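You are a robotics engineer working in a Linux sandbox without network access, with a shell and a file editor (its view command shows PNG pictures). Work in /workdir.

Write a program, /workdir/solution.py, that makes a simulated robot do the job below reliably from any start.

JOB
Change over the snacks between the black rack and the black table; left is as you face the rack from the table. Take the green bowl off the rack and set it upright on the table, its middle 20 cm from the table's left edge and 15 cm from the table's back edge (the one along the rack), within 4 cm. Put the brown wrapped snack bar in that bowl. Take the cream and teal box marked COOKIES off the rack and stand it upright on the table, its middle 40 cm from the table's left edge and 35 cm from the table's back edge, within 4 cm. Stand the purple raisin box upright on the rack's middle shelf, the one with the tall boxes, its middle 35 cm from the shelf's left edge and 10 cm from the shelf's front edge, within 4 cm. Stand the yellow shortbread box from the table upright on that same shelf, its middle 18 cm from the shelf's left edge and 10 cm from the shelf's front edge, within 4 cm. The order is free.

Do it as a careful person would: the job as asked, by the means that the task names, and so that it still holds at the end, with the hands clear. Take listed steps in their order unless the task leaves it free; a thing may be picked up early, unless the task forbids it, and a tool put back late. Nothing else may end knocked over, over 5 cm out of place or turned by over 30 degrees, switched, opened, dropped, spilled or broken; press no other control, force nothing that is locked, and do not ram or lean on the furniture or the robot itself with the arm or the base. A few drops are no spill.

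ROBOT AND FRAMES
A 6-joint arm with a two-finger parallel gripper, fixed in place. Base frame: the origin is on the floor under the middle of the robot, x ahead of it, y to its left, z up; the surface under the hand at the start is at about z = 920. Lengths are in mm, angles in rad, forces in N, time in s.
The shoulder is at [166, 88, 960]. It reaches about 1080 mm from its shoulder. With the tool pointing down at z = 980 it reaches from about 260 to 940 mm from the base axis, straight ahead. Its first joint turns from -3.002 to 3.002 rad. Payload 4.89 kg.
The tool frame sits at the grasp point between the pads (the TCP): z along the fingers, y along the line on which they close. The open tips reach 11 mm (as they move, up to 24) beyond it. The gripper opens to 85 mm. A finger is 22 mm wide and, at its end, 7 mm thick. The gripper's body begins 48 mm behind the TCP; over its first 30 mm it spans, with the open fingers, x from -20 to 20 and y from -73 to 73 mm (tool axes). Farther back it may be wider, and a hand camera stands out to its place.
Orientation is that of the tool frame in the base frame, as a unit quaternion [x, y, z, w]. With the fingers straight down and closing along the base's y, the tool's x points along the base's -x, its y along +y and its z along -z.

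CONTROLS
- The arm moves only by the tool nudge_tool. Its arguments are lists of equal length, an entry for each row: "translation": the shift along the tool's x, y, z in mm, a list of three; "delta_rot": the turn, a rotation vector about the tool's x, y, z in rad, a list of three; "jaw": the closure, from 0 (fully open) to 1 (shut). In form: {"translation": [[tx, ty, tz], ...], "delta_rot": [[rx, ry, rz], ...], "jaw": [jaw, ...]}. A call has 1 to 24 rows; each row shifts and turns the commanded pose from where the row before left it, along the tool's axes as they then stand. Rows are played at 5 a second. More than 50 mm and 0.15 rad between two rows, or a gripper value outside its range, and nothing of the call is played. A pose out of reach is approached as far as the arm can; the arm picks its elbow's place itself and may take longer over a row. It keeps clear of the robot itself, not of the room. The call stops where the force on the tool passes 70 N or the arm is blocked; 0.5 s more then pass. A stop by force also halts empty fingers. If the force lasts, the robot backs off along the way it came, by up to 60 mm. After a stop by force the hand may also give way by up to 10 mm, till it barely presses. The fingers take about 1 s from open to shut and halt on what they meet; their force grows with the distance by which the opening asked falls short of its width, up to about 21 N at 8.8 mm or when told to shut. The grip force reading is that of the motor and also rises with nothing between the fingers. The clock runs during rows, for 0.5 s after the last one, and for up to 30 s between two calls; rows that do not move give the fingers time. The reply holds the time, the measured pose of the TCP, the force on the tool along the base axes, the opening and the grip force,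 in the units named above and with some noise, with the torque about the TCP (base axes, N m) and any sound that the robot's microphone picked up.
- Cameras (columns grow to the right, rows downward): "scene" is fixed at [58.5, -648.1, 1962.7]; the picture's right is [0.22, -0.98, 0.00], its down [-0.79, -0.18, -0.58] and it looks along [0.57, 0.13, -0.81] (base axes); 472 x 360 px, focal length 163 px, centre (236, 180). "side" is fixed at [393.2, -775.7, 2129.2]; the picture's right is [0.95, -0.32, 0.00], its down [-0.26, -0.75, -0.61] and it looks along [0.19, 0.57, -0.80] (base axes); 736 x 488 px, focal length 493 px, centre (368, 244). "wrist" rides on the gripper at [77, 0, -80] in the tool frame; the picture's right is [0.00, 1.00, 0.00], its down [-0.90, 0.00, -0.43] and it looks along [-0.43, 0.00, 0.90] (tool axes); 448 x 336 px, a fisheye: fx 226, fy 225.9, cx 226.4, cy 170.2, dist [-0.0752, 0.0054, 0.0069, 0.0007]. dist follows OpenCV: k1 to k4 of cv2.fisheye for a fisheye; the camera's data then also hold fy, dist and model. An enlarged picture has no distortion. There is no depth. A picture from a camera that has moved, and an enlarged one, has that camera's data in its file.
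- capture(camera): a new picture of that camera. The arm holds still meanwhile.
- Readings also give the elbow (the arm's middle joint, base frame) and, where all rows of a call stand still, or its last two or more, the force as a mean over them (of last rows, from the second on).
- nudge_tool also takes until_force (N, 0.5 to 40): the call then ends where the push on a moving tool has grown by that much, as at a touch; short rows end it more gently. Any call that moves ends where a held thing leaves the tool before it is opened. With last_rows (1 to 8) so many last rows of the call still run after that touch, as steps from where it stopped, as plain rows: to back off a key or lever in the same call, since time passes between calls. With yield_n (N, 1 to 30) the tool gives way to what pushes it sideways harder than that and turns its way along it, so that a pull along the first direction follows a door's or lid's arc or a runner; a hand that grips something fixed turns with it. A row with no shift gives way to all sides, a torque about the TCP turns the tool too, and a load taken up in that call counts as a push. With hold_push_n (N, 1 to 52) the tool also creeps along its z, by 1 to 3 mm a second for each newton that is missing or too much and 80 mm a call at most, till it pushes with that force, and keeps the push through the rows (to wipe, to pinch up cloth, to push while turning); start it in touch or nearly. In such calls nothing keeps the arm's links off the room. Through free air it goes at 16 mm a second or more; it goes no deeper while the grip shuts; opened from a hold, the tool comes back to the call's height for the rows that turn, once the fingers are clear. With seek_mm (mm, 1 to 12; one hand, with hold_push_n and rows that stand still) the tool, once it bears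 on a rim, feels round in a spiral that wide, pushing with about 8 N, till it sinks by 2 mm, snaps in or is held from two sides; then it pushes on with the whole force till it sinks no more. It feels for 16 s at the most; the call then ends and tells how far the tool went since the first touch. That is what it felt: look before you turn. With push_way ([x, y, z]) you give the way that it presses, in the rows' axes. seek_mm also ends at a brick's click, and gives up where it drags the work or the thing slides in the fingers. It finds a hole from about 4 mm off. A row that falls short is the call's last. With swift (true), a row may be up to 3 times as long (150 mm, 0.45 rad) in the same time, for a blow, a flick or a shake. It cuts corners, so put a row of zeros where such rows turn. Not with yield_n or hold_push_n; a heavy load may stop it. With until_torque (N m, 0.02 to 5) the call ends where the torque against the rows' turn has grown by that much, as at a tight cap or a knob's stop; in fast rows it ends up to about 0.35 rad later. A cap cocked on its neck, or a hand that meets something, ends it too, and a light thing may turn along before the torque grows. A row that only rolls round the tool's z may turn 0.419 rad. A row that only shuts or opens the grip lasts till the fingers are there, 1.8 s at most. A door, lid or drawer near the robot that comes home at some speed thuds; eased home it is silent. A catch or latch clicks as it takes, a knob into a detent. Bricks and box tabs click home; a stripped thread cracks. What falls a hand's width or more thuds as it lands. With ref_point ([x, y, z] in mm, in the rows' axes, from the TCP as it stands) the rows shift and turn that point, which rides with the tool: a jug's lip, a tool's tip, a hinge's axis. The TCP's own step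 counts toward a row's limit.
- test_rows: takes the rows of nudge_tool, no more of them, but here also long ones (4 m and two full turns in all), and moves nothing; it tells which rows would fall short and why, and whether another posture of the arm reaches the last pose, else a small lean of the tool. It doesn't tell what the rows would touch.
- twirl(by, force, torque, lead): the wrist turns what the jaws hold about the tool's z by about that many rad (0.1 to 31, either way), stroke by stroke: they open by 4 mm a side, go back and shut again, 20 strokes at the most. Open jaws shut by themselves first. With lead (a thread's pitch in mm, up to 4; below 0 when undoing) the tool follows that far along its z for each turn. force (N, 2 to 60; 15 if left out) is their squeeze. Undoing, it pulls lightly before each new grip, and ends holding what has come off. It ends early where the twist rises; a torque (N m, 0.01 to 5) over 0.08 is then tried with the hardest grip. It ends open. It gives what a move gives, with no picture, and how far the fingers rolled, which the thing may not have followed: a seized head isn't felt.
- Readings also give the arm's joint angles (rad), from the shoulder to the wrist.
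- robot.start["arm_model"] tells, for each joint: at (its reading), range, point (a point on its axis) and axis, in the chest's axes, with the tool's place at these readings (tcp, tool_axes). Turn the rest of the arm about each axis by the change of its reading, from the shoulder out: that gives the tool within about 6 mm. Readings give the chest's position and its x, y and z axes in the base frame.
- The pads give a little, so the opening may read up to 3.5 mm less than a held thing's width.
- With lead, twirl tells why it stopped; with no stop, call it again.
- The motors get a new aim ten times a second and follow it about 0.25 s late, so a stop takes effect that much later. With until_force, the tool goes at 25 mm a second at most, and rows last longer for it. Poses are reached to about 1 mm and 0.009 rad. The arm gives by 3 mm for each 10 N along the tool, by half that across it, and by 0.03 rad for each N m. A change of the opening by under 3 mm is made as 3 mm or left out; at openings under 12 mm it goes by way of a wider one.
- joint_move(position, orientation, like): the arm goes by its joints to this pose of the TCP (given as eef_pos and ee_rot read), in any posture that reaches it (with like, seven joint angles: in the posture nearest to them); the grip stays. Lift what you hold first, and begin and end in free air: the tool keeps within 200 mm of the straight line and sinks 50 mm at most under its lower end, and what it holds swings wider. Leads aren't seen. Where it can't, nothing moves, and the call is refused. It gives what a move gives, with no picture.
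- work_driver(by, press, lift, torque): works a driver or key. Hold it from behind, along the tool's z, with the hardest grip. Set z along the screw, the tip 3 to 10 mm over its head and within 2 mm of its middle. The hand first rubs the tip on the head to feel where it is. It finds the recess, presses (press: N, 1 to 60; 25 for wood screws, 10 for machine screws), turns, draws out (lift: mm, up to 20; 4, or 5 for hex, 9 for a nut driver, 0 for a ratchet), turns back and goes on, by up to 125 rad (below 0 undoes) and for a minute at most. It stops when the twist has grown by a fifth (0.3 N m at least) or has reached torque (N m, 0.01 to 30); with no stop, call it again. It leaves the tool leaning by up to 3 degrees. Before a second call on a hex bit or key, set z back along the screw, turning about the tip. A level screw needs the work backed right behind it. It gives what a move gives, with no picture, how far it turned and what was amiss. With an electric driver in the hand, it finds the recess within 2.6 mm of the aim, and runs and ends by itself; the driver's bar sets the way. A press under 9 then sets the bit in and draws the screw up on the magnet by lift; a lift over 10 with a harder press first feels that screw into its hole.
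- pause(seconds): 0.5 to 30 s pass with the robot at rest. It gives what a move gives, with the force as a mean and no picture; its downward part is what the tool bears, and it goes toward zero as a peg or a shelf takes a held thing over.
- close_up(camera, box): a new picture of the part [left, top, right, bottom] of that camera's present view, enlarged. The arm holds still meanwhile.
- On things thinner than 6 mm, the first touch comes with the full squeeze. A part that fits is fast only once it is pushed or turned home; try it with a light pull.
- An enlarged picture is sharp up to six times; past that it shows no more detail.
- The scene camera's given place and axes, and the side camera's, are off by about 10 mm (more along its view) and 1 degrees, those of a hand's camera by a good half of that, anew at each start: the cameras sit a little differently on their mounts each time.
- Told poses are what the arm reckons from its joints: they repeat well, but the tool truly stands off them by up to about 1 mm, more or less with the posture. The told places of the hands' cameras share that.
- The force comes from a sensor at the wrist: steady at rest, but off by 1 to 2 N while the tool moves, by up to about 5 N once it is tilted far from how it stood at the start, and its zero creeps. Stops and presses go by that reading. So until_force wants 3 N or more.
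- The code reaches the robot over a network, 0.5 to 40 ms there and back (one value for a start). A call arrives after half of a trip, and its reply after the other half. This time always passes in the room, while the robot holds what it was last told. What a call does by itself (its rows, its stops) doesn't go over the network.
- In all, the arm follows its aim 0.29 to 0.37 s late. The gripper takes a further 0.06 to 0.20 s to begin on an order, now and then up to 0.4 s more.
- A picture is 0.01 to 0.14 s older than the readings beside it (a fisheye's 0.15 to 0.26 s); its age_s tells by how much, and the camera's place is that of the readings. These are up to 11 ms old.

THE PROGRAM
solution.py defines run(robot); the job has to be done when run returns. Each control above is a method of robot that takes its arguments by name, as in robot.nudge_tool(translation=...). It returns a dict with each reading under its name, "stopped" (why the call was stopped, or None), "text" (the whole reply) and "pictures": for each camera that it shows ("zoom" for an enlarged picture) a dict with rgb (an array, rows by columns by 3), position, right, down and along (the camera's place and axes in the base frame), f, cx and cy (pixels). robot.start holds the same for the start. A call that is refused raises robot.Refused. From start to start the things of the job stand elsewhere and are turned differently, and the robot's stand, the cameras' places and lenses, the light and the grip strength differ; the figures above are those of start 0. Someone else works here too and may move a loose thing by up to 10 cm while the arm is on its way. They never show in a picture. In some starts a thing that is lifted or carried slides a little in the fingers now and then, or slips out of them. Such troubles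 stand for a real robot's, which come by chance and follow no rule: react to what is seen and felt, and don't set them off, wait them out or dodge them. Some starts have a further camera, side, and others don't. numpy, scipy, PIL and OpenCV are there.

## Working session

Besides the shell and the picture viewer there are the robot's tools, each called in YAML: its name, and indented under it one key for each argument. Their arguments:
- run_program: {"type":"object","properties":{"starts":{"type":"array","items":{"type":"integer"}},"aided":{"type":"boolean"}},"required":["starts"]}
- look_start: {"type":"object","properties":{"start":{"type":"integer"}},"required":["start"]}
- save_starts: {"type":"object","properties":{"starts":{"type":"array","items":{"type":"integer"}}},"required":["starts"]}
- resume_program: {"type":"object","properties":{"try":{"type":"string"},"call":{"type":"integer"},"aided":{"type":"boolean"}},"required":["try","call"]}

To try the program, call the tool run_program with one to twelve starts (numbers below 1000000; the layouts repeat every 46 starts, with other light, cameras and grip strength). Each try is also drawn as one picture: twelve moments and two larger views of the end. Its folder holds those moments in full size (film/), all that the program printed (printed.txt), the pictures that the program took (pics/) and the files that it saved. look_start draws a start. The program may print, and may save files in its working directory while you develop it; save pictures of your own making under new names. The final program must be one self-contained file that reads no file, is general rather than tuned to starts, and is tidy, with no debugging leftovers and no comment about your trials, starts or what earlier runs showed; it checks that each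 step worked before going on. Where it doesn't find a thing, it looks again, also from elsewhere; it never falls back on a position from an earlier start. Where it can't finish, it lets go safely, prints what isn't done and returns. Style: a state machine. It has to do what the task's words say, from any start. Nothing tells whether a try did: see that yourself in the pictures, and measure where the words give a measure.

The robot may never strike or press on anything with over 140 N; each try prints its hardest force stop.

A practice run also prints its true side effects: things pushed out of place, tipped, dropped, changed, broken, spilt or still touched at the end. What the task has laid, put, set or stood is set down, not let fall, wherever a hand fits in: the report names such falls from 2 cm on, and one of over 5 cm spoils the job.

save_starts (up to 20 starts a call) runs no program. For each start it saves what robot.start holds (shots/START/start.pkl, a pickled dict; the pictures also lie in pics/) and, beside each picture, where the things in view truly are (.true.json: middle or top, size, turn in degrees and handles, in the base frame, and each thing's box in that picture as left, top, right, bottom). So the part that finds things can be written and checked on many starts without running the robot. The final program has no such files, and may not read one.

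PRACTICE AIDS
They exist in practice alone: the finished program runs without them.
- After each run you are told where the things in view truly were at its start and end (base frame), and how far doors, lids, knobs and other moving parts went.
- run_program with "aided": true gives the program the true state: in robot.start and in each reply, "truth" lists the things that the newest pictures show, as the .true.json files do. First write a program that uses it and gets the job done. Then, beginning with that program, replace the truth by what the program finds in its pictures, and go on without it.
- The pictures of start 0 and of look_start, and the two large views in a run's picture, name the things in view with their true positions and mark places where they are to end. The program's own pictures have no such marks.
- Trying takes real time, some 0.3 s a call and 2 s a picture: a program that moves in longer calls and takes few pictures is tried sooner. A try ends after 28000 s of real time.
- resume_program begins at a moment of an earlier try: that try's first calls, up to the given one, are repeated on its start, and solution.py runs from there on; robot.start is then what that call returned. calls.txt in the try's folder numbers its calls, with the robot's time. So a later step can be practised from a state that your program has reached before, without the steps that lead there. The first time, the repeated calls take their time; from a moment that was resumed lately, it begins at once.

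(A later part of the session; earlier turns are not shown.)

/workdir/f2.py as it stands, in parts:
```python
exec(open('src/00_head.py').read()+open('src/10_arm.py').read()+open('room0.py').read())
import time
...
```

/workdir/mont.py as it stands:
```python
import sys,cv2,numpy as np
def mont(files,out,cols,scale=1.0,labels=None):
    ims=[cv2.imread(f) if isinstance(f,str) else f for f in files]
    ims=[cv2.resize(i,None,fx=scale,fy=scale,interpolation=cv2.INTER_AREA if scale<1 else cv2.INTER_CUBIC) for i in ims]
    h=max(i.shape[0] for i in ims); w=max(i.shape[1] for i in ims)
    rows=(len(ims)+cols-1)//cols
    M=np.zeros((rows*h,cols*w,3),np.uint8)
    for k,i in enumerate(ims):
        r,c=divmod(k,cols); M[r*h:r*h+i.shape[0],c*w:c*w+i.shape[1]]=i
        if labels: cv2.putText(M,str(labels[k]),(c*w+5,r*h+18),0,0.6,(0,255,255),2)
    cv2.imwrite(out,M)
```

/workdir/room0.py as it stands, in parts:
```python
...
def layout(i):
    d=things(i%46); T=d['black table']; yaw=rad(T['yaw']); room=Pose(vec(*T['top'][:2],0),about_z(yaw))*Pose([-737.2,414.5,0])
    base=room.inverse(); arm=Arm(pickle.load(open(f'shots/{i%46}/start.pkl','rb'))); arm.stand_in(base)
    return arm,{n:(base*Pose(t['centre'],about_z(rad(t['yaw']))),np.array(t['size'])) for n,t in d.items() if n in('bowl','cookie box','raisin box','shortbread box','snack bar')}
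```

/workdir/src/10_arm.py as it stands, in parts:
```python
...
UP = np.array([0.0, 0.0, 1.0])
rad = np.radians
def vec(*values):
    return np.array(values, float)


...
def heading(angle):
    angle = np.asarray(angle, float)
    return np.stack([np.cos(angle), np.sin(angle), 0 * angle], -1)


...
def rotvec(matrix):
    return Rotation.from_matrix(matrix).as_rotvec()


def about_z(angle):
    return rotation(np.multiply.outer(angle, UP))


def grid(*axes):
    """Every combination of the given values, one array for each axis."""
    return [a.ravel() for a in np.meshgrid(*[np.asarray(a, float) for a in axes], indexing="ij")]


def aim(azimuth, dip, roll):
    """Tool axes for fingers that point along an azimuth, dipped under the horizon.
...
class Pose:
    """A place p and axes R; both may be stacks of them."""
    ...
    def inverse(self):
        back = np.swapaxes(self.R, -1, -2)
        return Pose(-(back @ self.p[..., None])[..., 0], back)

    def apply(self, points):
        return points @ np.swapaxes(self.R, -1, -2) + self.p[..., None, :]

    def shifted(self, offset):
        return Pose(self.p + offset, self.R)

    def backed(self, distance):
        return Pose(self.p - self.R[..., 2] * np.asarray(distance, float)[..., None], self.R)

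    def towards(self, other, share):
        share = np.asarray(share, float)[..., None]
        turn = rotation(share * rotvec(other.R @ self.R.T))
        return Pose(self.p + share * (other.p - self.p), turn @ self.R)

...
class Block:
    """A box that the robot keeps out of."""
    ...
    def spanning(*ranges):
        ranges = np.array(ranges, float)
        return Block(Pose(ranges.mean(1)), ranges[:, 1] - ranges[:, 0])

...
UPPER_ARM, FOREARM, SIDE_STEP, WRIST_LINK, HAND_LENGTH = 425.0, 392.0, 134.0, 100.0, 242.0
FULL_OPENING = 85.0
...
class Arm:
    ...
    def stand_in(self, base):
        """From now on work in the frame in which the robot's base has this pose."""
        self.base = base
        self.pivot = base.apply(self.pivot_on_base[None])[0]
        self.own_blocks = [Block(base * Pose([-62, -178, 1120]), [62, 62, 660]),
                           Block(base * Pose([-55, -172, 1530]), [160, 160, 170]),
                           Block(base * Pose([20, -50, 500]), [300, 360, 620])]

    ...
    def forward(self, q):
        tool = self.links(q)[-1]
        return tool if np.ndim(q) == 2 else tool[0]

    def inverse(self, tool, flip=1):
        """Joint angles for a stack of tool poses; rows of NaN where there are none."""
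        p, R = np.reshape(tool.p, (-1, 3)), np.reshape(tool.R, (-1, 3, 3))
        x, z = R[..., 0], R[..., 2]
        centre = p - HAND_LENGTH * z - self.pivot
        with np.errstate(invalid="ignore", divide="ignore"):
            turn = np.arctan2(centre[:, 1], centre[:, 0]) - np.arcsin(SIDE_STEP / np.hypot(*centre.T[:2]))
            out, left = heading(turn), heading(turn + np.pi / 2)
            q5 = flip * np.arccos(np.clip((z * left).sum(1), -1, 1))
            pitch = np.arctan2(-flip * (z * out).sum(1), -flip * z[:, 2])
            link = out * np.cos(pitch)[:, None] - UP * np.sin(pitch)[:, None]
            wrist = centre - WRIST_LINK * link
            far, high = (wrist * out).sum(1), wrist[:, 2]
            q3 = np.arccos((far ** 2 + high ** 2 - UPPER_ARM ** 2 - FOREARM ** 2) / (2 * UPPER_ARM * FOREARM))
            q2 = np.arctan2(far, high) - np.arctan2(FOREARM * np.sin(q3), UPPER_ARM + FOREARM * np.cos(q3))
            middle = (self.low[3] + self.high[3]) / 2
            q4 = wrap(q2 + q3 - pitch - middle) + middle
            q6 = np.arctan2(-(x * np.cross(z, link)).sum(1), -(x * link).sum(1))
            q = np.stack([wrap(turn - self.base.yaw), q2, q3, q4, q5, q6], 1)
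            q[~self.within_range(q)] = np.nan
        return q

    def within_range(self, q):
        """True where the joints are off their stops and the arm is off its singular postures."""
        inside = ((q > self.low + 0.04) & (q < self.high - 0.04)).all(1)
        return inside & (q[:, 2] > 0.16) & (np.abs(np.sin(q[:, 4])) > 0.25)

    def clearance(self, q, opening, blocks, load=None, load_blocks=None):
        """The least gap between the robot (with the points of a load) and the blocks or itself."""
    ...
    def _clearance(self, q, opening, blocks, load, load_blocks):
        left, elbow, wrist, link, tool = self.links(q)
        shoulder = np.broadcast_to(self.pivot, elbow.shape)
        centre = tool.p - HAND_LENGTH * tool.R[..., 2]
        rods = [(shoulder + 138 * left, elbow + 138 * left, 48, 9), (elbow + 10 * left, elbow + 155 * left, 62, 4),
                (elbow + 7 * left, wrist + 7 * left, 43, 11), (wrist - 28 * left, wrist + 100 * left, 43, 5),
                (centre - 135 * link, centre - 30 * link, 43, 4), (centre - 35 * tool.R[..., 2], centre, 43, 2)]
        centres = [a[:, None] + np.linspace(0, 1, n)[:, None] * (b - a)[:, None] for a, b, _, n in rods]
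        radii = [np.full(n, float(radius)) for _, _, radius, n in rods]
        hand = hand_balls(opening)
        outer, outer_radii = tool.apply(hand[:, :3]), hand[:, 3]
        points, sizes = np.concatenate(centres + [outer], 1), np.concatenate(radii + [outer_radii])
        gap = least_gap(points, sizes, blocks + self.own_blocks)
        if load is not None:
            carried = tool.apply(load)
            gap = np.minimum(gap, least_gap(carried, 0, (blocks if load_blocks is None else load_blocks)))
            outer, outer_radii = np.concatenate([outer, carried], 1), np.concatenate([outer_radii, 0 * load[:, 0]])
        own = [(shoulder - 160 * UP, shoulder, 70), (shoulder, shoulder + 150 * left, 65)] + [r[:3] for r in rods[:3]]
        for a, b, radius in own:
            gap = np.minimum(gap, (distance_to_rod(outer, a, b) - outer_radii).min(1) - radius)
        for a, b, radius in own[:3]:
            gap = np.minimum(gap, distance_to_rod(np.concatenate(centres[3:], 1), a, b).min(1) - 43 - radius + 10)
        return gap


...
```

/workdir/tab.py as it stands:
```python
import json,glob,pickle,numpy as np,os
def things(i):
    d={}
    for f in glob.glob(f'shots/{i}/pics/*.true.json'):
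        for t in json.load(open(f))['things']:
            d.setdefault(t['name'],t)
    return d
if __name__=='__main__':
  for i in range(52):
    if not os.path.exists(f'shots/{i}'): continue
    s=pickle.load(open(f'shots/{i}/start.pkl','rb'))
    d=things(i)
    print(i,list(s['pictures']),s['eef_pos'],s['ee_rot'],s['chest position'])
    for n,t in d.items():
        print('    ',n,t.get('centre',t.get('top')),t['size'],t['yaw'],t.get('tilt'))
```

```bash
cd /workdir; python3 - <<'E'
s=open('src/10_arm.py').read()
s=s.replace("(centre - 135 * link, centre - 30 * link, 43, 4), (centre - 35 * tool.R[..., 2], centre, 43, 2)","(centre - 123 * link, centre - 30 * link, 43, 4), (centre - 26 * tool.R[..., 2], centre, 43, 2)")
s=s.replace("(wrist - 28 * left, wrist + 100 * left, 43, 5)","(wrist - 22 * left, wrist + 100 * left, 43, 5)")
s=s.replace("""        return inside & (q[:, 2] > 0.16) & (np.abs(np.sin(q[:, 4])) > 0.25)
""","""        wrist_out = (UPPER_ARM * np.sin(q[:, 1]) + FOREARM * np.sin(q[:, 1] + q[:, 2])
                     + WRIST_LINK * np.cos(q[:, 1] + q[:, 2] - q[:, 3]))
        return inside & (q[:, 2] > 0.14) & (np.abs(np.sin(q[:, 4])) > 0.25) & (wrist_out > 90)
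""")
s=s.replace("def inverse(self, tool, flip=1):","def inverse(self, tool):").replace("q5 = flip * np.arccos","q5 = np.arccos").replace("np.arctan2(-flip * (z * out).sum(1), -flip * z[:, 2])","np.arctan2(-(z * out).sum(1), -z[:, 2])")
open('src/10_arm.py','w').write(s)
E
cat > src/20_motion.py <<'E'


# ----------------------------------------------------------------------------
# Paths
# ----------------------------------------------------------------------------
class Trouble(Exception):
    """A step did not work out; the job looks again and goes on from what it sees."""


class Space:
    """What a move has to keep clear of, with the hand as it is for that move."""

    def __init__(self, arm, blocks, opening, load=None, load_blocks=None):
        self.arm, self.blocks, self.opening, self.load, self.load_blocks = arm, blocks, opening, load, load_blocks

    def gaps(self, q):
        return self.arm.clearance(q, self.opening, self.blocks, self.load, self.load_blocks)

    def gaps_at(self, tools):
        return self.gaps(self.arm.inverse(tools))

    def straight(self, a, b):
        """Joint angles along the straight way between two tool poses, or None."""
        steps = max(np.linalg.norm(b.p - a.p) / 8, np.linalg.norm(rotvec(b.R @ a.R.T)) / 0.025)
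        path = self.arm.inverse(a.towards(b, np.linspace(0, 1, int(steps) + 2)))
        return path if np.abs(np.diff(path, axis=0)).max() < 0.2 else None

    def by_joints(self, a, b):
        path = np.linspace(a, b, int(np.abs((b - a) * JOINT_LEVERS).sum() / 14) + 2)
        return path if self.arm.within_range(path[1:]).all() else None

    def _leg(self, a, b, ends, margin):
        """A clear way from a to b; near the route's ends the margin shrinks to what there is."""
        ways = [lambda: self.straight(self.arm.forward(a), self.arm.forward(b))]
        if self.load is None:
            ways.insert(0, lambda: self.by_joints(a, b))
        for way in ways:
            path = way()
            if path is None or np.abs(path[[0, -1]] - [a, b]).max() > 0.05:
                continue
            wanted = np.full(len(path), margin)
            for end, gap in ends:
                wanted = np.minimum(wanted, gap - 2 + 0.04 * np.abs((path - end) * JOINT_LEVERS).sum(1))
            if (self.gaps(path[::5]) >= wanted[::5]).all() and (self.gaps(path) >= wanted).all():
                return path
        return None

    def _stations(self, start, goal, count, rng):
        """Postures to pass through: round both ends, and between them."""
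        a, b = self.arm.forward(start), self.arm.forward(goal)
        share = np.clip(rng.uniform(-0.6, 1.6, count), 0, 1)
        tools = a.towards(b, share)
        spread = rng.uniform(0.1, 1, (count, 1))
        offset = rng.normal([0, -90, 40], [160, 160, 110], (count, 3)) * spread
        turn = rng.normal(0, 0.8, count) * spread[:, 0] ** 2
        turn[::4] = rng.uniform(-np.pi, np.pi, len(turn[::4]))
        q = self.arm.inverse(Pose(tools.p + offset, about_z(turn) @ tools.R))
        if self.load is None:
            blend = start + share[:, None] * (goal - start) + rng.normal(0, 0.45, (count, 6)) * spread
            q = np.concatenate([q, blend[self.arm.within_range(blend)]])
        return rng.permutation(q[np.isfinite(q).all(1)])

    def route(self, start, goal, margin=22.0):
        """The shortest clear path that is found between two postures, or None."""
        ends = list(zip((start, goal), self.gaps(np.array([start, goal]))))
        direct = self._leg(start, goal, ends, margin)
        if direct is not None:
            return direct
        rng = np.random.default_rng(1)
        for count, margin in ((60, margin), (160, margin * 0.7), (260, margin * 0.45)):
            stations = self._stations(start, goal, count * 5, rng)
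            nodes = np.concatenate([[start, goal], stations[self.gaps(stations) > margin + 1][:count]])
            cost = np.linalg.norm((nodes[:, None] - nodes) * JOINT_LEVERS, axis=-1) ** 1.15 + 150
            legs = {}
            while len(legs) < count * 3:
                before = dijkstra(cost, indices=1, return_predecessors=True)[1]
                if before[0] < 0:
                    break
                chain = [0]
                while chain[-1] != 1:
                    chain.append(before[chain[-1]])
                pairs = list(zip(chain, chain[1:]))
                for i, j in pairs:
                    if (i, j) not in legs:
                        legs[i, j] = self._leg(nodes[i], nodes[j], ends, margin)
                    if legs[i, j] is None:
                        cost[i, j] = cost[j, i] = 0
                        break
                else:
                    return np.concatenate([legs[pair] for pair in pairs])
        return None


class Driver:
    """Sends moves to the robot and keeps its last reading, in the arm's working frame."""

    def __init__(self, robot):
        self.robot, self.reading, self.arm, self.jaw = robot, robot.start, Arm(robot.start), 0.0

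    @property
    def tool(self):
        return self.arm.base * Pose(self.reading["eef_pos"], Rotation.from_quat(self.reading["ee_rot"]).as_matrix())

    @property
    def joints(self):
        return np.delete(np.array(self.reading["joint angles"], float), 2)

    @property
    def opening(self):
        return self.reading["opening"]

    @property
    def force(self):
        return self.arm.base.R @ self.reading["wrist_force"]

    def play(self, tools, jaws=None, **options):
        """Goes through up to 24 tool poses; tells why the call was stopped, if it was."""
        now = self.tool
        before = Pose(np.concatenate([[now.p], tools.p[:-1]]), np.concatenate([[now.R], tools.R[:-1]]))
        steps = before.inverse() * tools
        jaws = np.full(len(tools.p), self.jaw) if jaws is None else np.asarray(jaws, float)
        self.reading = self.robot.nudge_tool(translation=steps.p.tolist(), delta_rot=rotvec(steps.R).tolist(),
                                             jaw=jaws.tolist(), **options)
        self.jaw = float(jaws[-1])
        return self.reading["stopped"]

    def hold_still(self, rows=3, jaws=None):
        rows = rows if jaws is None else len(jaws)
        self.play(self.tool.towards(self.tool, np.zeros(rows)), jaws)

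    def set_opening(self, opening, rows=1):
        """Moves the fingers, gently if there are several rows for it."""
        jaw = float(np.clip(1 - opening / FULL_OPENING, 0, 1))
        ramp = np.linspace(np.clip(1 - self.opening / FULL_OPENING, 0, 1), jaw, rows + 1)[1:]
        self.hold_still(jaws=np.concatenate([ramp, [jaw, jaw]]))

    def follow(self, path, pace, **options):
        """Plays a path of postures, with pace as a share of the top speed and with soft starts and ends."""
        tools = self.arm.forward(path)
        shifts = np.linalg.norm(np.diff(tools.p, axis=0), axis=1)
        turns = np.linalg.norm(rotvec(tools.R[1:] @ np.swapaxes(tools.R[:-1], 1, 2)), axis=1)
        effort = np.maximum.reduce([shifts / 44, turns / 0.13, np.abs(np.diff(path, axis=0)).max(1) / 0.15])
        along = np.concatenate([[0], np.cumsum(effort / pace + 1e-9)])
        calls = int(along[-1] / 20.5) + 1
        for call in range(calls):
            length = along[-1] / calls
            rows = int(np.ceil(length)) + 3
            speed = np.minimum(np.minimum(np.arange(1, rows + 1), np.arange(rows, 0, -1)) / 4, 1)
            marks = length * (call + np.cumsum(speed) / speed.sum())
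            leg = self.arm.forward(np.stack([np.interp(marks, along, column) for column in path.T], 1))
            stopped = self.play(leg, **options)
            if stopped:
                return stopped
            if np.linalg.norm(self.tool.p - leg.p[-1]) > 12:
                return "the arm fell short"
        return None
E
cat > src/00_head.py <<'E'
import cv2
import numpy as np
from scipy.optimize import least_squares
from scipy.sparse.csgraph import dijkstra
from scipy.spatial.transform import Rotation
FAR_ENOUGH=60.0
JOINT_LEVERS=np.array([700.,650,500,300,260,110])
E
cat > exp_base.py <<'E'
FURNITURE=[Block.spanning((0,1475),(-829,0),(0,920)),Block.spanning((-90,795),(35,650),(0,957)),Block.spanning((-90,795),(35,650),(1225,1265)),
Block.spanning((-90,795),(35,650),(1538,2300)),Block.spanning((300,795),(10,100),(1575,1700)),Block.spanning((-92,-52),(27,67),(0,2300)),Block.spanning((758,798),(27,67),(0,2300)),
Block.spanning((632,695),(45,245),(1265,1430)),Block.spanning((-20,400),(470,650),(1265,1490)),Block.spanning((400,795),(350,650),(1265,1490)),
Block.spanning((0,125),(-670,-390),(900,955))]
import pickle
np.set_printoptions(suppress=True,precision=2,linewidth=160)
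NAMES=('bowl','cookie box','raisin box','shortbread box','snack bar')
class X:
    def __init__(s,robot):
        s.r=robot; s.d=Driver(robot); s.log=[]; s.arm=s.d.arm; s.th={}
        T=[t for t in robot.start['truth'] if t['name']=='black table'][0]
        s.room=Pose(vec(*T['top'][:2],0),about_z(rad(T['yaw'])))*Pose([-737.2,414.5,0]); s.arm.stand_in(s.room.inverse()); s.upd(robot.start['truth'])
    def upd(s,truth):
        for t in truth:
            if t['name'] in NAMES and not(t['name']=='bowl' and t['centre'][2]>1580): s.th[t['name']]=(s.arm.base*Pose(t['centre'],about_z(rad(t['yaw']))),np.array(t['size']),t)
    def blocks(s,*but): return FURNITURE+[Block(p,z) for n,(p,z,_) in s.th.items() if n not in but]
    def pic(s,cam,box=None):
        r=s.r.capture(camera=cam) if box is None else s.r.close_up(camera=cam,box=box)
        p=list(r['pictures'].values())[0]; s.upd(r['truth'])
        s.log.append(dict(cam=cam,box=box,pic=p,tool=(s.d.tool.p,s.d.tool.R),truth=r.get('truth'),O=s.room.p,yaw=s.room.yaw,opening=s.d.opening)); pickle.dump(s.log,open('log.pkl','wb'))
    def zoom(s,w=110):
        p=s.r.start['pictures']['side']; d=s.room.apply(s.d.tool.p[None])[0]-p['position']; c=np.array([d@p['right'],d@p['down']])/(d@p['along'])*p['f']+[p['cx'],p['cy']]
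        c=np.clip(c,w,[736-w,488-w]); s.pic('side',[int(c[0]-w),int(c[1]-w*.66),int(c[0]+w),int(c[1]+w*.66)])
    def show(s,tag,n):
        s.zoom(); p,z,t=s.th[n]; rel=s.d.tool.inverse()*p
        print(tag,'| op',s.d.opening,'gf',s.d.reading['grasp_force'],'F',s.d.force,'T',s.d.tool.R.T@s.arm.base.R@s.d.reading['ft_torque'],'| obj',p.p.round(),'yaw %.0f'%np.degrees(p.yaw),'tilt',t['tilt'],t['foot_top_z'],'rel',rel.p.round())
    def go(s,tool,blocks,load=None,pace=1,lb=None):
        q=s.arm.inverse(tool)[0]; sp=Space(s.arm,blocks,s.d.opening,load,lb); path=sp.route(s.d.joints,q)
        if path is None: raise Trouble('no route')
        st=s.d.follow(path,pace)
        if st: print('STOP',st,s.d.reading['text'])
    def line(s,tool,pace=.3,**k):
        path=Space(s.arm,[],85).straight(s.d.tool,tool); st=s.d.follow(path,pace,**k)
        if st: print('STOP',st, (s.d.tool.p-tool.p))
def edges(size):
    n=[max(2,int(z/30)+1) for z in size]; P=np.stack(grid(*[np.linspace(-.5,.5,k) for k in n]),1); return P[(np.abs(P)>.49).sum(1)>=2]*size
E
cat > e1.py <<'E'
def run(robot):
    x=X(robot); d=x.d; arm=x.arm
    if d.joints[2]<0.3:
        q=d.joints; q2=q+[0,-.25,.5,.25,0,0]; d.follow(np.linspace(q,q2,30),.6)
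    pose,size,_=x.th['bowl']
    az,dip,roll=grid(rad(np.arange(-20,131,5)),rad(np.arange(25,56,5)),[np.pi/2,-np.pi/2])
    R=aim(az,dip,roll); tip=pose.p*[1,1,0]-heading(az)*57+UP*(1265+32); tool=Pose(tip-23*R[...,2],R)
    sp=Space(arm,x.blocks('bowl'),36); g=np.minimum(sp.gaps_at(tool),sp.gaps_at(tool.backed(45+0*az)))
    g2=sp.gaps_at(tool.shifted(UP*25)); 
    k=np.argmax(np.minimum(g,8)*10+np.minimum(g2,14)*5+np.degrees(dip)-abs(np.degrees(az)-70)*.05); print(np.degrees([az[k],dip[k],roll[k]]),g[k],g2[k]); t=tool[k]
    d.set_opening(36); x.go(t.backed(45),x.blocks()); x.show('pre','bowl'); x.pic('wrist')
    x.line(t,until_force=6); x.show('at','bowl'); x.pic('wrist')
    d.set_opening(0,5); x.show('closed','bowl'); x.pic('wrist')
    x.line(d.tool.shifted(25*UP)); d.hold_still(); x.show('lifted','bowl'); x.pic('wrist')
    rel=d.tool.inverse()*pose.shifted(25*UP); load=rel.apply(edges(size*[.85,.85,1]))
    a=np.arctan2(*(vec(200,-150,0)-arm.pivot)[1::-1])-rad(20)
    goal=Pose([200,-150,920+25+40],about_z(a-az[k])@pose.R)*rel.inverse()
    x.go(goal,x.blocks('bowl'),load,.6); d.hold_still(); x.show('above','bowl'); x.pic('wrist')
    x.line(goal.shifted(-55*UP),until_force=3); d.hold_still(); x.show('down','bowl')
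    d.set_opening(36,6); x.show('open','bowl')
    x.line(d.tool.backed(50)); x.show('back','bowl')
E
cat src/00_head.py src/10_arm.py src/20_motion.py exp_base.py e1.py > solution.py
```

```text
(no output)
```

run_program:
  starts: [0,1,3]
  aided: true

```text
start 0: the program ran to its end; ended at 37 s after 27 calls; force stops 0; side effects: none; picture: runs/007_start0/film.png
truly, at the start (base frame, mm): bowl middle [742.0, -39.0, 1290.0], turned 131.0 degrees; black table top [709.0, -729.0, 920.0], turned -45.0 degrees; cookie box middle [948.0, -120.0, 1327.0], turned 121.0 degrees; raisin box middle [422.0, -276.0, 987.0], turned -146.0 degrees; rack's box shelf top [977.0, 83.0, 1265.0], turned -45.0 degrees; shortbread box middle [680.0, -490.0, 957.0], turned -156.0 degrees; snack bar middle [716.0, -251.0, 931.0], turned 6.0 degrees; mug middle [790.0, -126.0, 1614.0], turned -98.0 degrees
truly, at the end (base frame, mm): bowl middle [524.0, -166.0, 945.0], turned 69.0 degrees; black table top [709.0, -729.0, 920.0], turned -45.0 degrees; cookie box middle [948.0, -120.0, 1327.0], turned 121.0 degrees; raisin box middle [422.0, -276.0, 987.0], turned -146.0 degrees; rack's box shelf top [977.0, 83.0, 1265.0], turned -45.0 degrees; shortbread box middle [680.0, -490.0, 957.0], turned -156.0 degrees; snack bar middle [716.0, -251.0, 931.0], turned 6.0 degrees; camera low-voltage lead middle [208.0, -227.0, 913.0]; camera power brick middle [184.0, -332.0, 935.0], turned -45.0 degrees
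[70. 55. 90.] 19.920225366928683 44.14339237955684
pre | op 36.0 gf 0.1 F [-0.28  1.13  0.2 ] T [ 0.14 -0.16 -0.04] | obj [ 273.   97. 1290.] yaw 176 tilt 0 [1265.0, 1314.0] rel [  0.  44. 107.]
at | op 36.0 gf 0.1 F [0.21 0.78 0.3 ] T [ 0.1  -0.09 -0.06] | obj [ 273.   97. 1290.] yaw 176 tilt 0 [1265.0, 1314.0] rel [ 0. 43. 61.]
closed | op 4.8 gf 18.7 F [0.28 0.71 0.  ] T [ 0.21 -0.06 -0.05] | obj [ 273.  101. 1297.] yaw 178 tilt 7 [1262.0, 1333.0] rel [ 2. 50. 57.]
lifted | op 4.8 gf 19.3 F [-0.35  0.78 -1.8 ] T [ 0.15 -0.18 -0.03] | obj [ 273.  101. 1323.] yaw 178 tilt 7 [1287.0, 1359.0] rel [ 2. 50. 56.]
above | op 4.8 gf 19.0 F [ 0.57  1.27 -1.1 ] T [ 0.19 -0.13 -0.  ] | obj [ 205. -148.  992.] yaw 113 tilt 7 [957.0, 1028.0] rel [ 2. 50. 57.]
STOP stopped in row 8: the force on the tool changed by as much as was asked; the commanded pose now lies on the row's line, as far along as the tool got [ 0.27  0.42 10.2 ]
down | op 4.8 gf 19.3 F [ 0.78  0.78 -0.5 ] T [ 0.1  -0.07  0.01] | obj [ 205. -148.  949.] yaw 113 tilt 8 [912.0, 986.0] rel [ 1. 51. 57.]
open | op 35.5 gf 0.0 F [ 0.35  0.92 -0.1 ] T [ 0.03 -0.09  0.02] | obj [ 208. -147.  945.] yaw 114 tilt 0 [920.0, 969.0] rel [ 2. 51. 62.]
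back | op 35.5 gf 0.2 F [ 0.71  0.85 -0.5 ] T [ 0.03 -0.08  0.03] | obj [ 208. -147.  945.] yaw 114 tilt 0 [920.0, 969.0] rel [  2.  51. 112.]

start 1: the program crashed; ended at 2 s after 1 calls; force stops 0; side effects: none; picture: runs/007_start1/film.png
truly, at the start (base frame, mm): bowl middle [769.0, -549.0, 1290.0], turned -2.0 degrees; black table top [86.0, -967.0, 920.0], turned -90.0 degrees; cookie box middle [696.0, -708.0, 1327.0], turned 31.0 degrees; raisin box middle [214.0, -473.0, 987.0], turned -57.0 degrees; rack's box shelf top [849.0, -583.0, 1265.0], turned -90.0 degrees; shortbread box middle [318.0, -779.0, 957.0], turned -4.0 degrees; snack bar middle [377.0, -660.0, 931.0], turned -56.0 degrees
truly, at the end (base frame, mm): bowl middle [769.0, -549.0, 1290.0], turned -2.0 degrees; black table top [86.0, -967.0, 920.0], turned -90.0 degrees; cookie box middle [696.0, -708.0, 1327.0], turned 31.0 degrees; raisin box middle [214.0, -473.0, 987.0], turned -57.0 degrees; rack's box shelf top [849.0, -583.0, 1265.0], turned -90.0 degrees; shortbread box middle [318.0, -779.0, 957.0], turned -4.0 degrees; snack bar middle [377.0, -660.0, 931.0], turned -56.0 degrees
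[70. 35. 90.] 12.100887840141013 22.962443243850927
Traceback (most recent call last):
  File "solution.py", line 467, in run
    d.set_opening(36); x.go(t.backed(45),x.blocks()); x.show('pre','bowl'); x.pic('wrist')
                       ~~~~^^^^^^^^^^^^^^^^^^^^^^^^^
  File "solution.py", line 449, in go
    if path is None: raise Trouble('no route')
                     ^^^^^^^^^^^^^^^^^^^^^^^^^
<run_path>.Trouble: no route

start 3: the program ran to its end; ended at 35 s after 27 calls; force stops 0; side effects: none; picture: runs/007_start3/film.png
truly, at the start (base frame, mm): bowl middle [769.0, -11.0, 1290.0], turned 132.0 degrees; black table top [744.0, -765.0, 920.0], turned -45.0 degrees; cookie box middle [957.0, -165.0, 1327.0], turned 12.0 degrees; raisin box middle [436.0, -331.0, 987.0], turned -122.0 degrees; rack's box shelf top [1012.0, 47.0, 1265.0], turned -45.0 degrees; shortbread box middle [721.0, -509.0, 957.0], turned 45.0 degrees; snack bar middle [731.0, -313.0, 931.0], turned 23.0 degrees
truly, at the end (base frame, mm): bowl middle [555.0, -202.0, 945.0], turned 68.0 degrees; cookie box middle [957.0, -165.0, 1327.0], turned 12.0 degrees; raisin box middle [436.0, -331.0, 987.0], turned -122.0 degrees; rack's box shelf top [1012.0, 47.0, 1265.0], turned -45.0 degrees; shortbread box middle [721.0, -509.0, 957.0], turned 45.0 degrees; snack bar middle [731.0, -313.0, 931.0], turned 23.0 degrees; camera low-voltage lead middle [244.0, -262.0, 913.0]; camera power brick middle [219.0, -368.0, 935.0], turned -45.0 degrees
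[70. 55. 90.] 18.412180964146273 37.86623615861285
pre | op 36.8 gf 0.0 F [ 0.71 -0.99  1.2 ] T [-0.    0.1  -0.01] | obj [ 222.  136. 1290.] yaw 177 tilt 0 [1265.0, 1314.0] rel [  0.  42. 107.]
at | op 36.8 gf 0.1 F [ 0.99 -0.42  1.9 ] T [ 0.13  0.12 -0.01] | obj [ 222.  136. 1290.] yaw 177 tilt 0 [1265.0, 1314.0] rel [-0. 43. 61.]
closed | op 4.8 gf 23.2 F [ 1.06 -0.21  2.1 ] T [ 0.28  0.12 -0.02] | obj [ 221.  140. 1298.] yaw 179 tilt 7 [1262.0, 1334.0] rel [ 2. 50. 56.]
lifted | op 4.8 gf 23.5 F [ 1.27 -0.42 -0.6 ] T [0.17 0.16 0.01] | obj [ 220.  141. 1324.] yaw 179 tilt 7 [1288.0, 1359.0] rel [ 2. 51. 56.]
above | op 4.0 gf 21.9 F [ 0.28 -0.28 -1.2 ] T [ 0.14  0.04 -0.05] | obj [ 205. -148.  993.] yaw 115 tilt 8 [954.0, 1031.0] rel [ 1. 50. 57.]
STOP stopped in row 8: the force on the tool changed by as much as was asked; the commanded pose now lies on the row's line, as far along as the tool got [-0.36  0.2  10.9 ]
down | op 4.0 gf 22.9 F [-0.21 -0.78 -1.3 ] T [ 0.05  0.09 -0.03] | obj [ 203. -148.  949.] yaw 115 tilt 8 [911.0, 987.0] rel [ 2. 51. 57.]
open | op 36.0 gf 0.1 F [-0.21 -0.49  0.  ] T [-0.04  0.07 -0.04] | obj [ 205. -150.  945.] yaw 113 tilt 0 [920.0, 969.0] rel [-0. 50. 62.]
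back | op 36.0 gf 0.1 F [-0.14 -0.85 -0.3 ] T [-0.1   0.11 -0.02] | obj [ 205. -150.  945.] yaw 113 tilt 0 [920.0, 969.0] rel [ -0.  50. 111.]
```

```bash
cd /workdir; cat > showlog.py <<'E'
import sys,pickle
from mont import *
def show(run,cam=None,cols=4,scale=1.0,out='v/a.png',sel=None,gam=1):
    L=pickle.load(open(f'runs/{run}/log.pkl','rb'))
    I=[(k,l['pic']['rgb'][...,::-1]) for k,l in enumerate(L) if cam in(None,l['cam'])]
    if sel: I=[I[k] for k in sel if k<len(I)]
    mont([cv2.resize(((i/255.)**gam*255).astype(np.uint8),None,fx=448/i.shape[1],fy=448/i.shape[1],interpolation=cv2.INTER_AREA) for k,i in I],out,cols,scale,[k for k,i in I])
E
python3 -c "
from showlog import *
show('007_start0',gam=.7)"
cat > d1.py <<'E'
exec(open('src/00_head.py').read()+open('src/10_arm.py').read()+open('src/20_motion.py').read()+open('room0.py').read())
import time
np.set_printoptions(suppress=True,precision=2,linewidth=160)
for i in range(0,46):
    arm,th=layout(i); pose,size=th['bowl']; q0=np.delete(pickle.load(open(f'shots/{i}/start.pkl','rb'))['joint angles'],2)
    if q0[2]<.3: q0=q0+[0,-.25,.5,.25,0,0]
    az,dip,roll=grid(rad(np.arange(-20,131,5)),rad(np.arange(25,56,5)),[np.pi/2,-np.pi/2])
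    R=aim(az,dip,roll); tip=pose.p*[1,1,0]-heading(az)*57+UP*(1265+32); tool=Pose(tip-23*R[...,2],R)
    sp=Space(arm,FURNITURE+[Block(p,z) for n,(p,z) in th.items() if n!='bowl'],36); g=np.minimum(sp.gaps_at(tool),sp.gaps_at(tool.backed(45+0*az)))
    g2=sp.gaps_at(tool.shifted(UP*25)); 
    k=np.argmax(np.minimum(g,8)*10+np.minimum(g2,14)*5+np.degrees(dip)-abs(np.degrees(az)-70)*.05); t=tool[k]
    sp=Space(arm,FURNITURE+[Block(p,z) for n,(p,z) in th.items()],36); q=arm.inverse(t.backed(45))[0]; t0=time.time()
    p=sp.route(q0,q); print(i,np.degrees([az[k],dip[k],roll[k]]),g[k].round(),g2[k].round(),sp.gaps([q0,q]),q,None if p is None else len(p),round(time.time()-t0,1))
E
python3 d1.py
```

```text
0 [70. 55. 90.] 20.0 44.0 [49.86 24.75] [-0.56  0.02  1.21  1.59  1.07  0.66] 83 0.0
1 [70. 35. 90.] 12.0 23.0 [60.   25.08] [-1.04  0.32  1.15  2.31  1.02  1.13] None 7.0
2 [70. 55. 90.] 18.0 43.0 [23.67 22.24] [-0.57  0.26  0.94  1.55  1.07  0.66] 108 0.0
3 [70. 55. 90.] 18.0 38.0 [23.67 24.16] [-0.49  0.07  1.17  1.64  1.1   0.75] 115 0.0
4 [70. 40. 90.] 14.0 16.0 [56.13 22.74] [-1.22  0.13  1.3   2.09  0.95  0.92] None 6.9
5 [80. 45. 90.] 15.0 18.0 [59.71 22.62] [-0.42  0.49  0.73  1.69  0.92  0.7 ] 73 0.1
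6 [90. 40. 90.] 14.0 14.0 [59.8  11.99] [-0.33  0.57  0.65  1.71  0.81  0.65] 71 0.0
7 [70. 55. 90.] 18.0 43.0 [56.34 24.47] [0.35 0.09 1.15 1.67 1.12 0.8 ] 40 0.0
8 [70. 55. 90.] 19.0 44.0 [60.   27.51] [-0.39  0.22  1.01  1.67  1.14  0.84] 71 0.1
9 [70. 55. 90.] 18.0 43.0 [24.69 27.72] [-0.74  0.01  1.19  1.47  1.01  0.47] 91 3.0
10 [70. 35. 90.] 12.0 29.0 [47.15 23.2 ] [-0.21  0.52  0.87  2.24  1.06  1.16] 133 0.0
11 [70. 55. 90.] 18.0 41.0 [52.99  9.59] [-0.45  0.3   0.89  1.61  1.11  0.79] 66 0.0
12 [70. 40. 90.] 14.0 21.0 [56.47 18.47] [-0.43  0.19  1.24  2.08  0.95  0.92] 107 0.2
13 [70. 55. 90.] 20.0 44.0 [55.7  24.95] [-0.4   0.23  0.99  1.66  1.13  0.83] 59 0.0
14 [90. 50. 90.] 17.0 14.0 [50.64  4.35] [-0.42  0.06  1.19  1.55  0.93  0.47] 68 0.1
15 [75. 45. 90.] 15.0 14.0 [19.5  9.7] [-0.16  0.13  1.25  2.04  1.11  1.05] 151 0.0
16 [70. 55. 90.] 19.0 43.0 [60.   27.76] [-0.36  0.17  1.07  1.69  1.15  0.87] 70 0.0
17 [80. 55. 90.] 18.0 16.0 [60.   13.61] [-0.34  0.51  0.58  1.47  1.08  0.71] 63 0.0
18 [70. 55. 90.] 18.0 43.0 [29.95 16.02] [-0.41  0.34  0.85  1.62  1.13  0.82] 114 0.0
19 [70. 55. 90.] 18.0 42.0 [54.89 24.16] [-0.52  0.17  1.05  1.6   1.08  0.71] 84 0.1
20 [70. 55. 90.] 19.0 44.0 [30.74 13.61] [-0.67  0.02  1.2   1.52  1.03  0.54] 95 0.0
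21 [70. 55. 90.] 18.0 36.0 [60.   21.68] [-0.48  0.08  1.16  1.64  1.1   0.75] 52 0.0
22 [70. 55. 90.] 18.0 43.0 [36.22 18.58] [-0.6  -0.13  1.35  1.56  1.06  0.63] 80 0.1
23 [70. 55. 90.] 18.0 32.0 [30.65 16.79] [-0.49  0.14  1.09  1.63  1.1   0.75] 109 0.0
24 [70. 55. 90.] 18.0 18.0 [31.78 27.76] [-0.51  0.4   0.75  1.54  1.09  0.73] 105 0.0
25 [70. 55. 90.] 18.0 23.0 [60.   16.15] [-0.43  0.06  1.19  1.67  1.12  0.8 ] 69 0.0
26 [70. 40. 90.] 14.0 16.0 [28.54  6.43] [-1.2   0.07  1.37  2.11  0.96  0.94] 89 0.1
27 [70. 35. 90.] 12.0 21.0 [39.68 25.71] [-0.18  0.28  1.21  2.35  1.08  1.19] 146 0.0
28 [75. 55. 90.] 18.0 14.0 [55.82  9.59] [0.6  0.33 0.87 1.69 1.19 0.95] 104 0.0
29 [70. 45. 90.] 15.0 24.0 [60.   10.85] [-0.27  0.27  1.08  2.    1.09  1.03] 72 0.1
30 [70. 50. 90.] 17.0 16.0 [50.78 26.3 ] [-0.43  0.1   1.2   1.8   1.06  0.84] 98 0.0
31 [70. 55. 90.] 18.0 43.0 [60.    7.13] [-0.23 -0.    1.27  1.77  1.21  0.99] 48 0.1
32 [70. 55. 90.] 18.0 24.0 [53.52 24.16] [-0.52 -0.08  1.31  1.62  1.08  0.71] 80 0.0
33 [70. 55. 90.] 18.0 43.0 [59.35 25.4 ] [-0.54  0.16  1.06  1.59  1.08  0.69] 77 0.1
34 [70. 50. 90.] 17.0 16.0 [59.77 28.84] [-0.36  0.23  1.06  1.82  1.09  0.91] 58 0.0
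35 [70. 45. 90.] 15.0 17.0 [56.16  3.78] [-1.25  0.14  1.22  1.91  0.98  0.84] None 6.8
36 [70. 55. 90.] 18.0 21.0 [56.26 12.75] [0.57 0.34 0.85 1.71 1.22 1.02] 52 0.0
37 [70. 55. 90.] 18.0 43.0 [51.79 18.58] [-0.29  0.07  1.19  1.74  1.18  0.95] 54 0.0
38 [85. 45. 90.] 15.0 15.0 [22.53 11.98] [-0.5   0.42  0.8   1.57  0.85  0.51] 120 0.0
39 [70. 55. 90.] 18.0 43.0 [53.87 16.79] [-0.43  0.13  1.11  1.66  1.12  0.8 ] 88 0.0
40 [70. 55. 90.] 18.0 43.0 [60.    6.78] [-0.59 -0.11  1.33  1.57  1.06  0.63] 65 0.0
41 [75. 40. 90.] 14.0 16.0 [47.28 23.93] [0.54 0.3  1.11 2.11 1.01 1.01] 98 0.1
42 [75. 50. 90.] 17.0 15.0 [50.88 28.9 ] [-0.39 -0.01  1.31  1.78  1.04  0.79] 65 0.1
43 [75. 40. 90.] 14.0 17.0 [19.68 23.93] [-0.41  0.16  1.26  2.04  0.91  0.85] 142 0.0
44 [80. 50. 90.] 17.0 14.0 [53.3  29.95] [-0.57  0.28  0.94  1.52  0.93  0.49] 110 0.2
45 [80. 40. 90.] 14.0 15.0 [57.29 27.73] [-1.13  0.5   0.79  1.9   0.9   0.83] None 8.9
```

View /workdir/v/a.png

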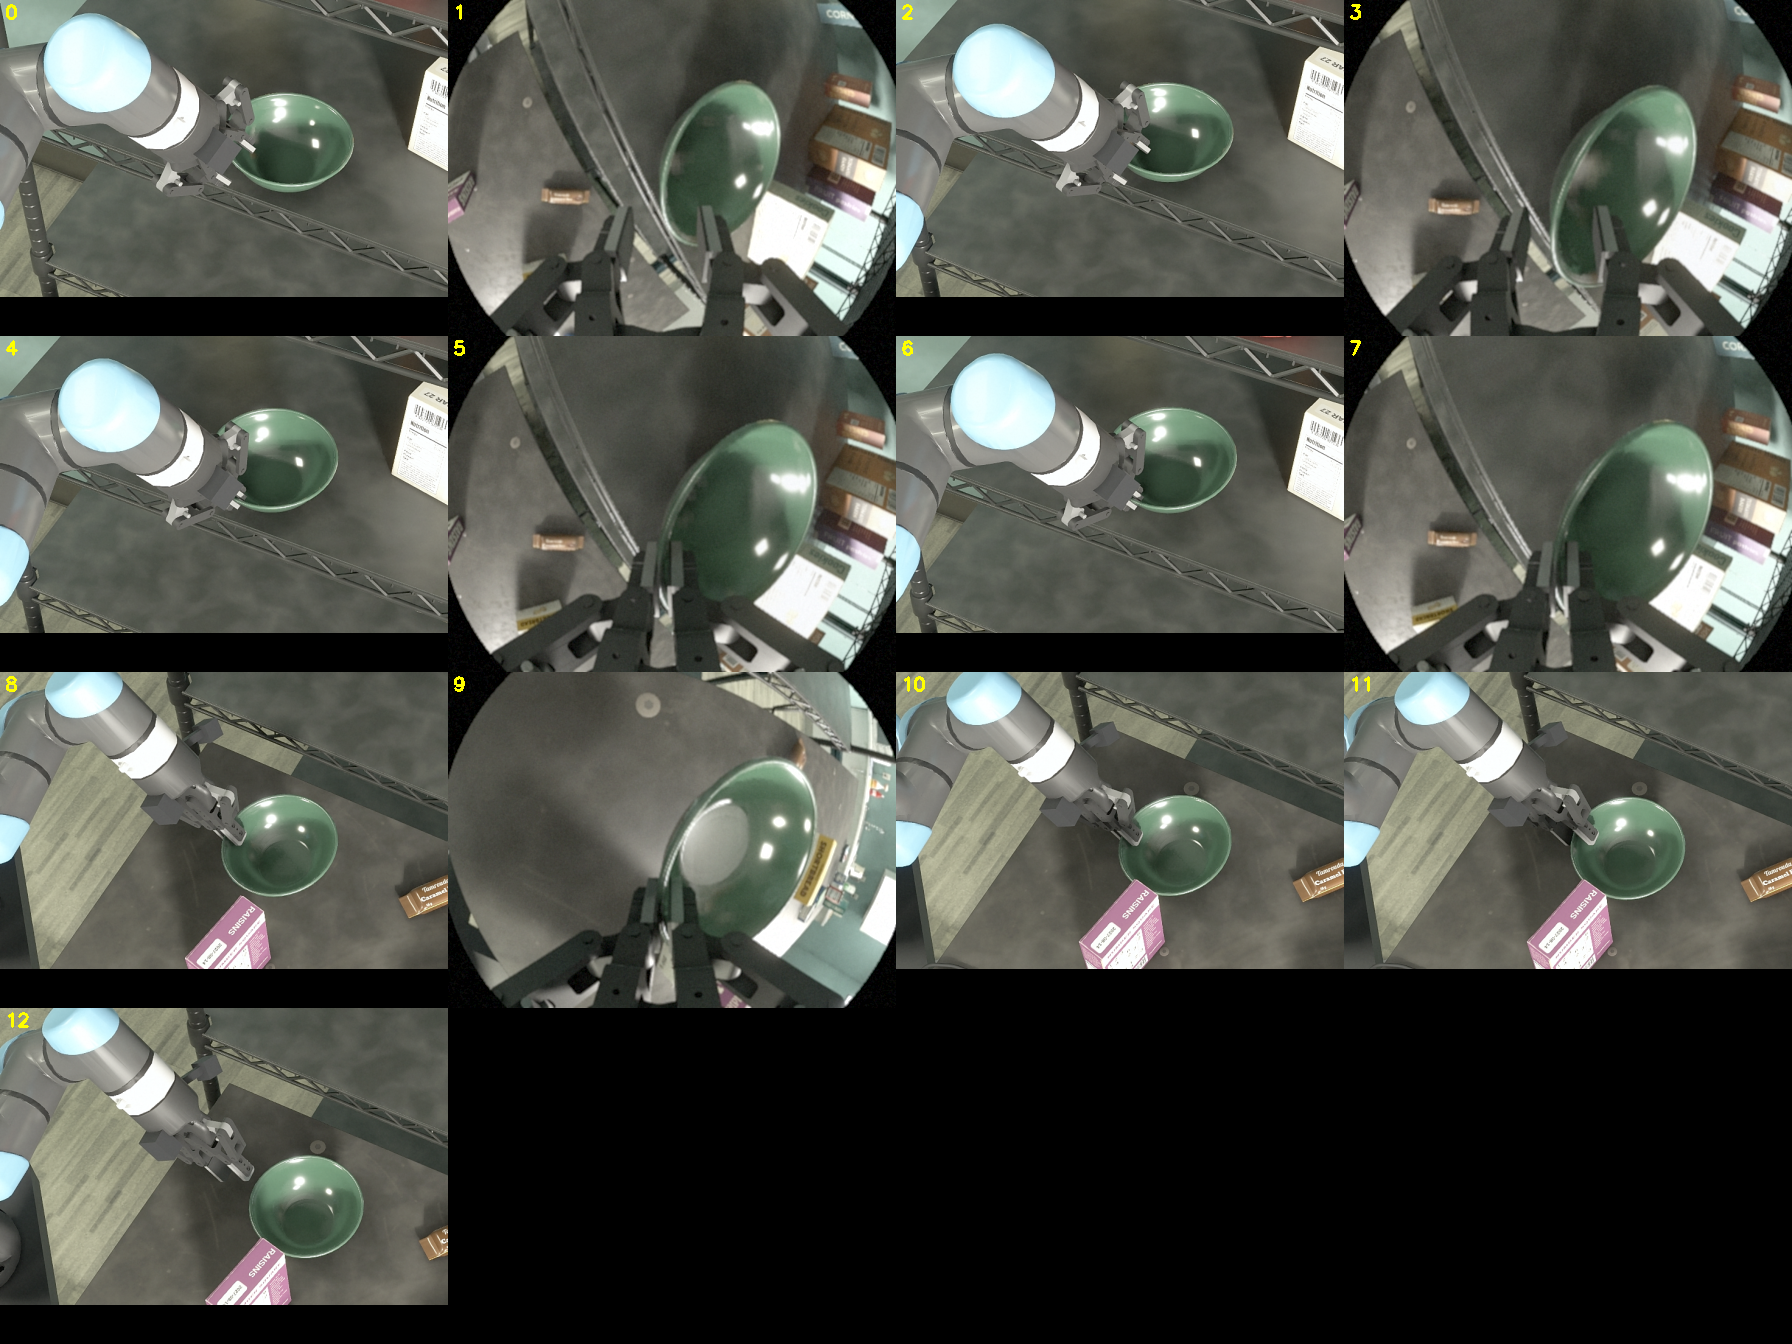

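```bash
cd /workdir; cat >> exp_base.py <<'E'
def fold(x):
    d=x.d; q=d.joints; f=vec(q[0],-0.75,1.75,1.0,np.pi/2,q[5]); d.follow(np.linspace(q,f,40),.9)
    g=f.copy(); g[0]=max(-x.arm.base.yaw-.2,-1.3); g[5]=0; d.follow(np.linspace(f,g,40),.9)
E
cat > e2.py <<'E'
def run(robot):
    x=X(robot); d=x.d; arm=x.arm; fold(x); N='cookie box'
    pose,size,_=x.th[N]
    end,dl,dip,roll,h=grid([0,np.pi],rad(np.arange(-70,71,2.5)),rad(np.arange(0,31,2.5)),[ROLL],[H])
    az=pose.yaw+end; a=heading(az); b=heading(az+np.pi/2); t=heading(az+dl); n=heading(az+dl+np.pi/2); sg=np.where(dl>=0,1,-1)
    corner=pose.p-a*size[0]/2+b*(sg*size[1]/2)[:,None]; ad=np.abs(dl)
    cover=np.clip((85-12-37/np.cos(ad))/np.maximum(np.tan(ad),1e-3),4,28)
    width=37/np.cos(ad)+cover*np.tan(ad)
    p=corner+t*(cover-11)[:,None]-n*(sg*np.minimum(width/2,38))[:,None]; p[:,2]=1265+h
    tool=Pose(p,aim(az+dl,dip,roll)); pre=tool.shifted(-t*60); sp=Space(arm,x.blocks(N),85)
    g=np.minimum(sp.gaps_at(tool),sp.gaps_at(pre)); k=np.argmax(np.where(g>7,-np.degrees(ad)+g*.1,-1e3+g)); print('dl,dip',np.degrees([dl[k],dip[k]]),g[k],cover[k])
    if g[k]<7: return
    x.go(pre[k],x.blocks()); x.show('pre',N); x.pic('wrist')
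    x.line(tool[k],until_force=6); x.show('at',N)
    d.set_opening(60,4); x.show('60',N)
    d.set_opening(45,3); x.show('45',N)
    d.set_opening(0,5); x.show('closed',N); x.pic('wrist')
    x.line(d.tool.shifted(10*UP)); d.hold_still(); x.show('lifted',N)
    x.line(d.tool.shifted(-t[k]*50)); d.hold_still(); x.show('back',N)
E
(cat src/00_head.py src/10_arm.py src/20_motion.py exp_base.py e2.py; echo "ROLL=0;H=85") > solution.py
```

```text
(no output)
```

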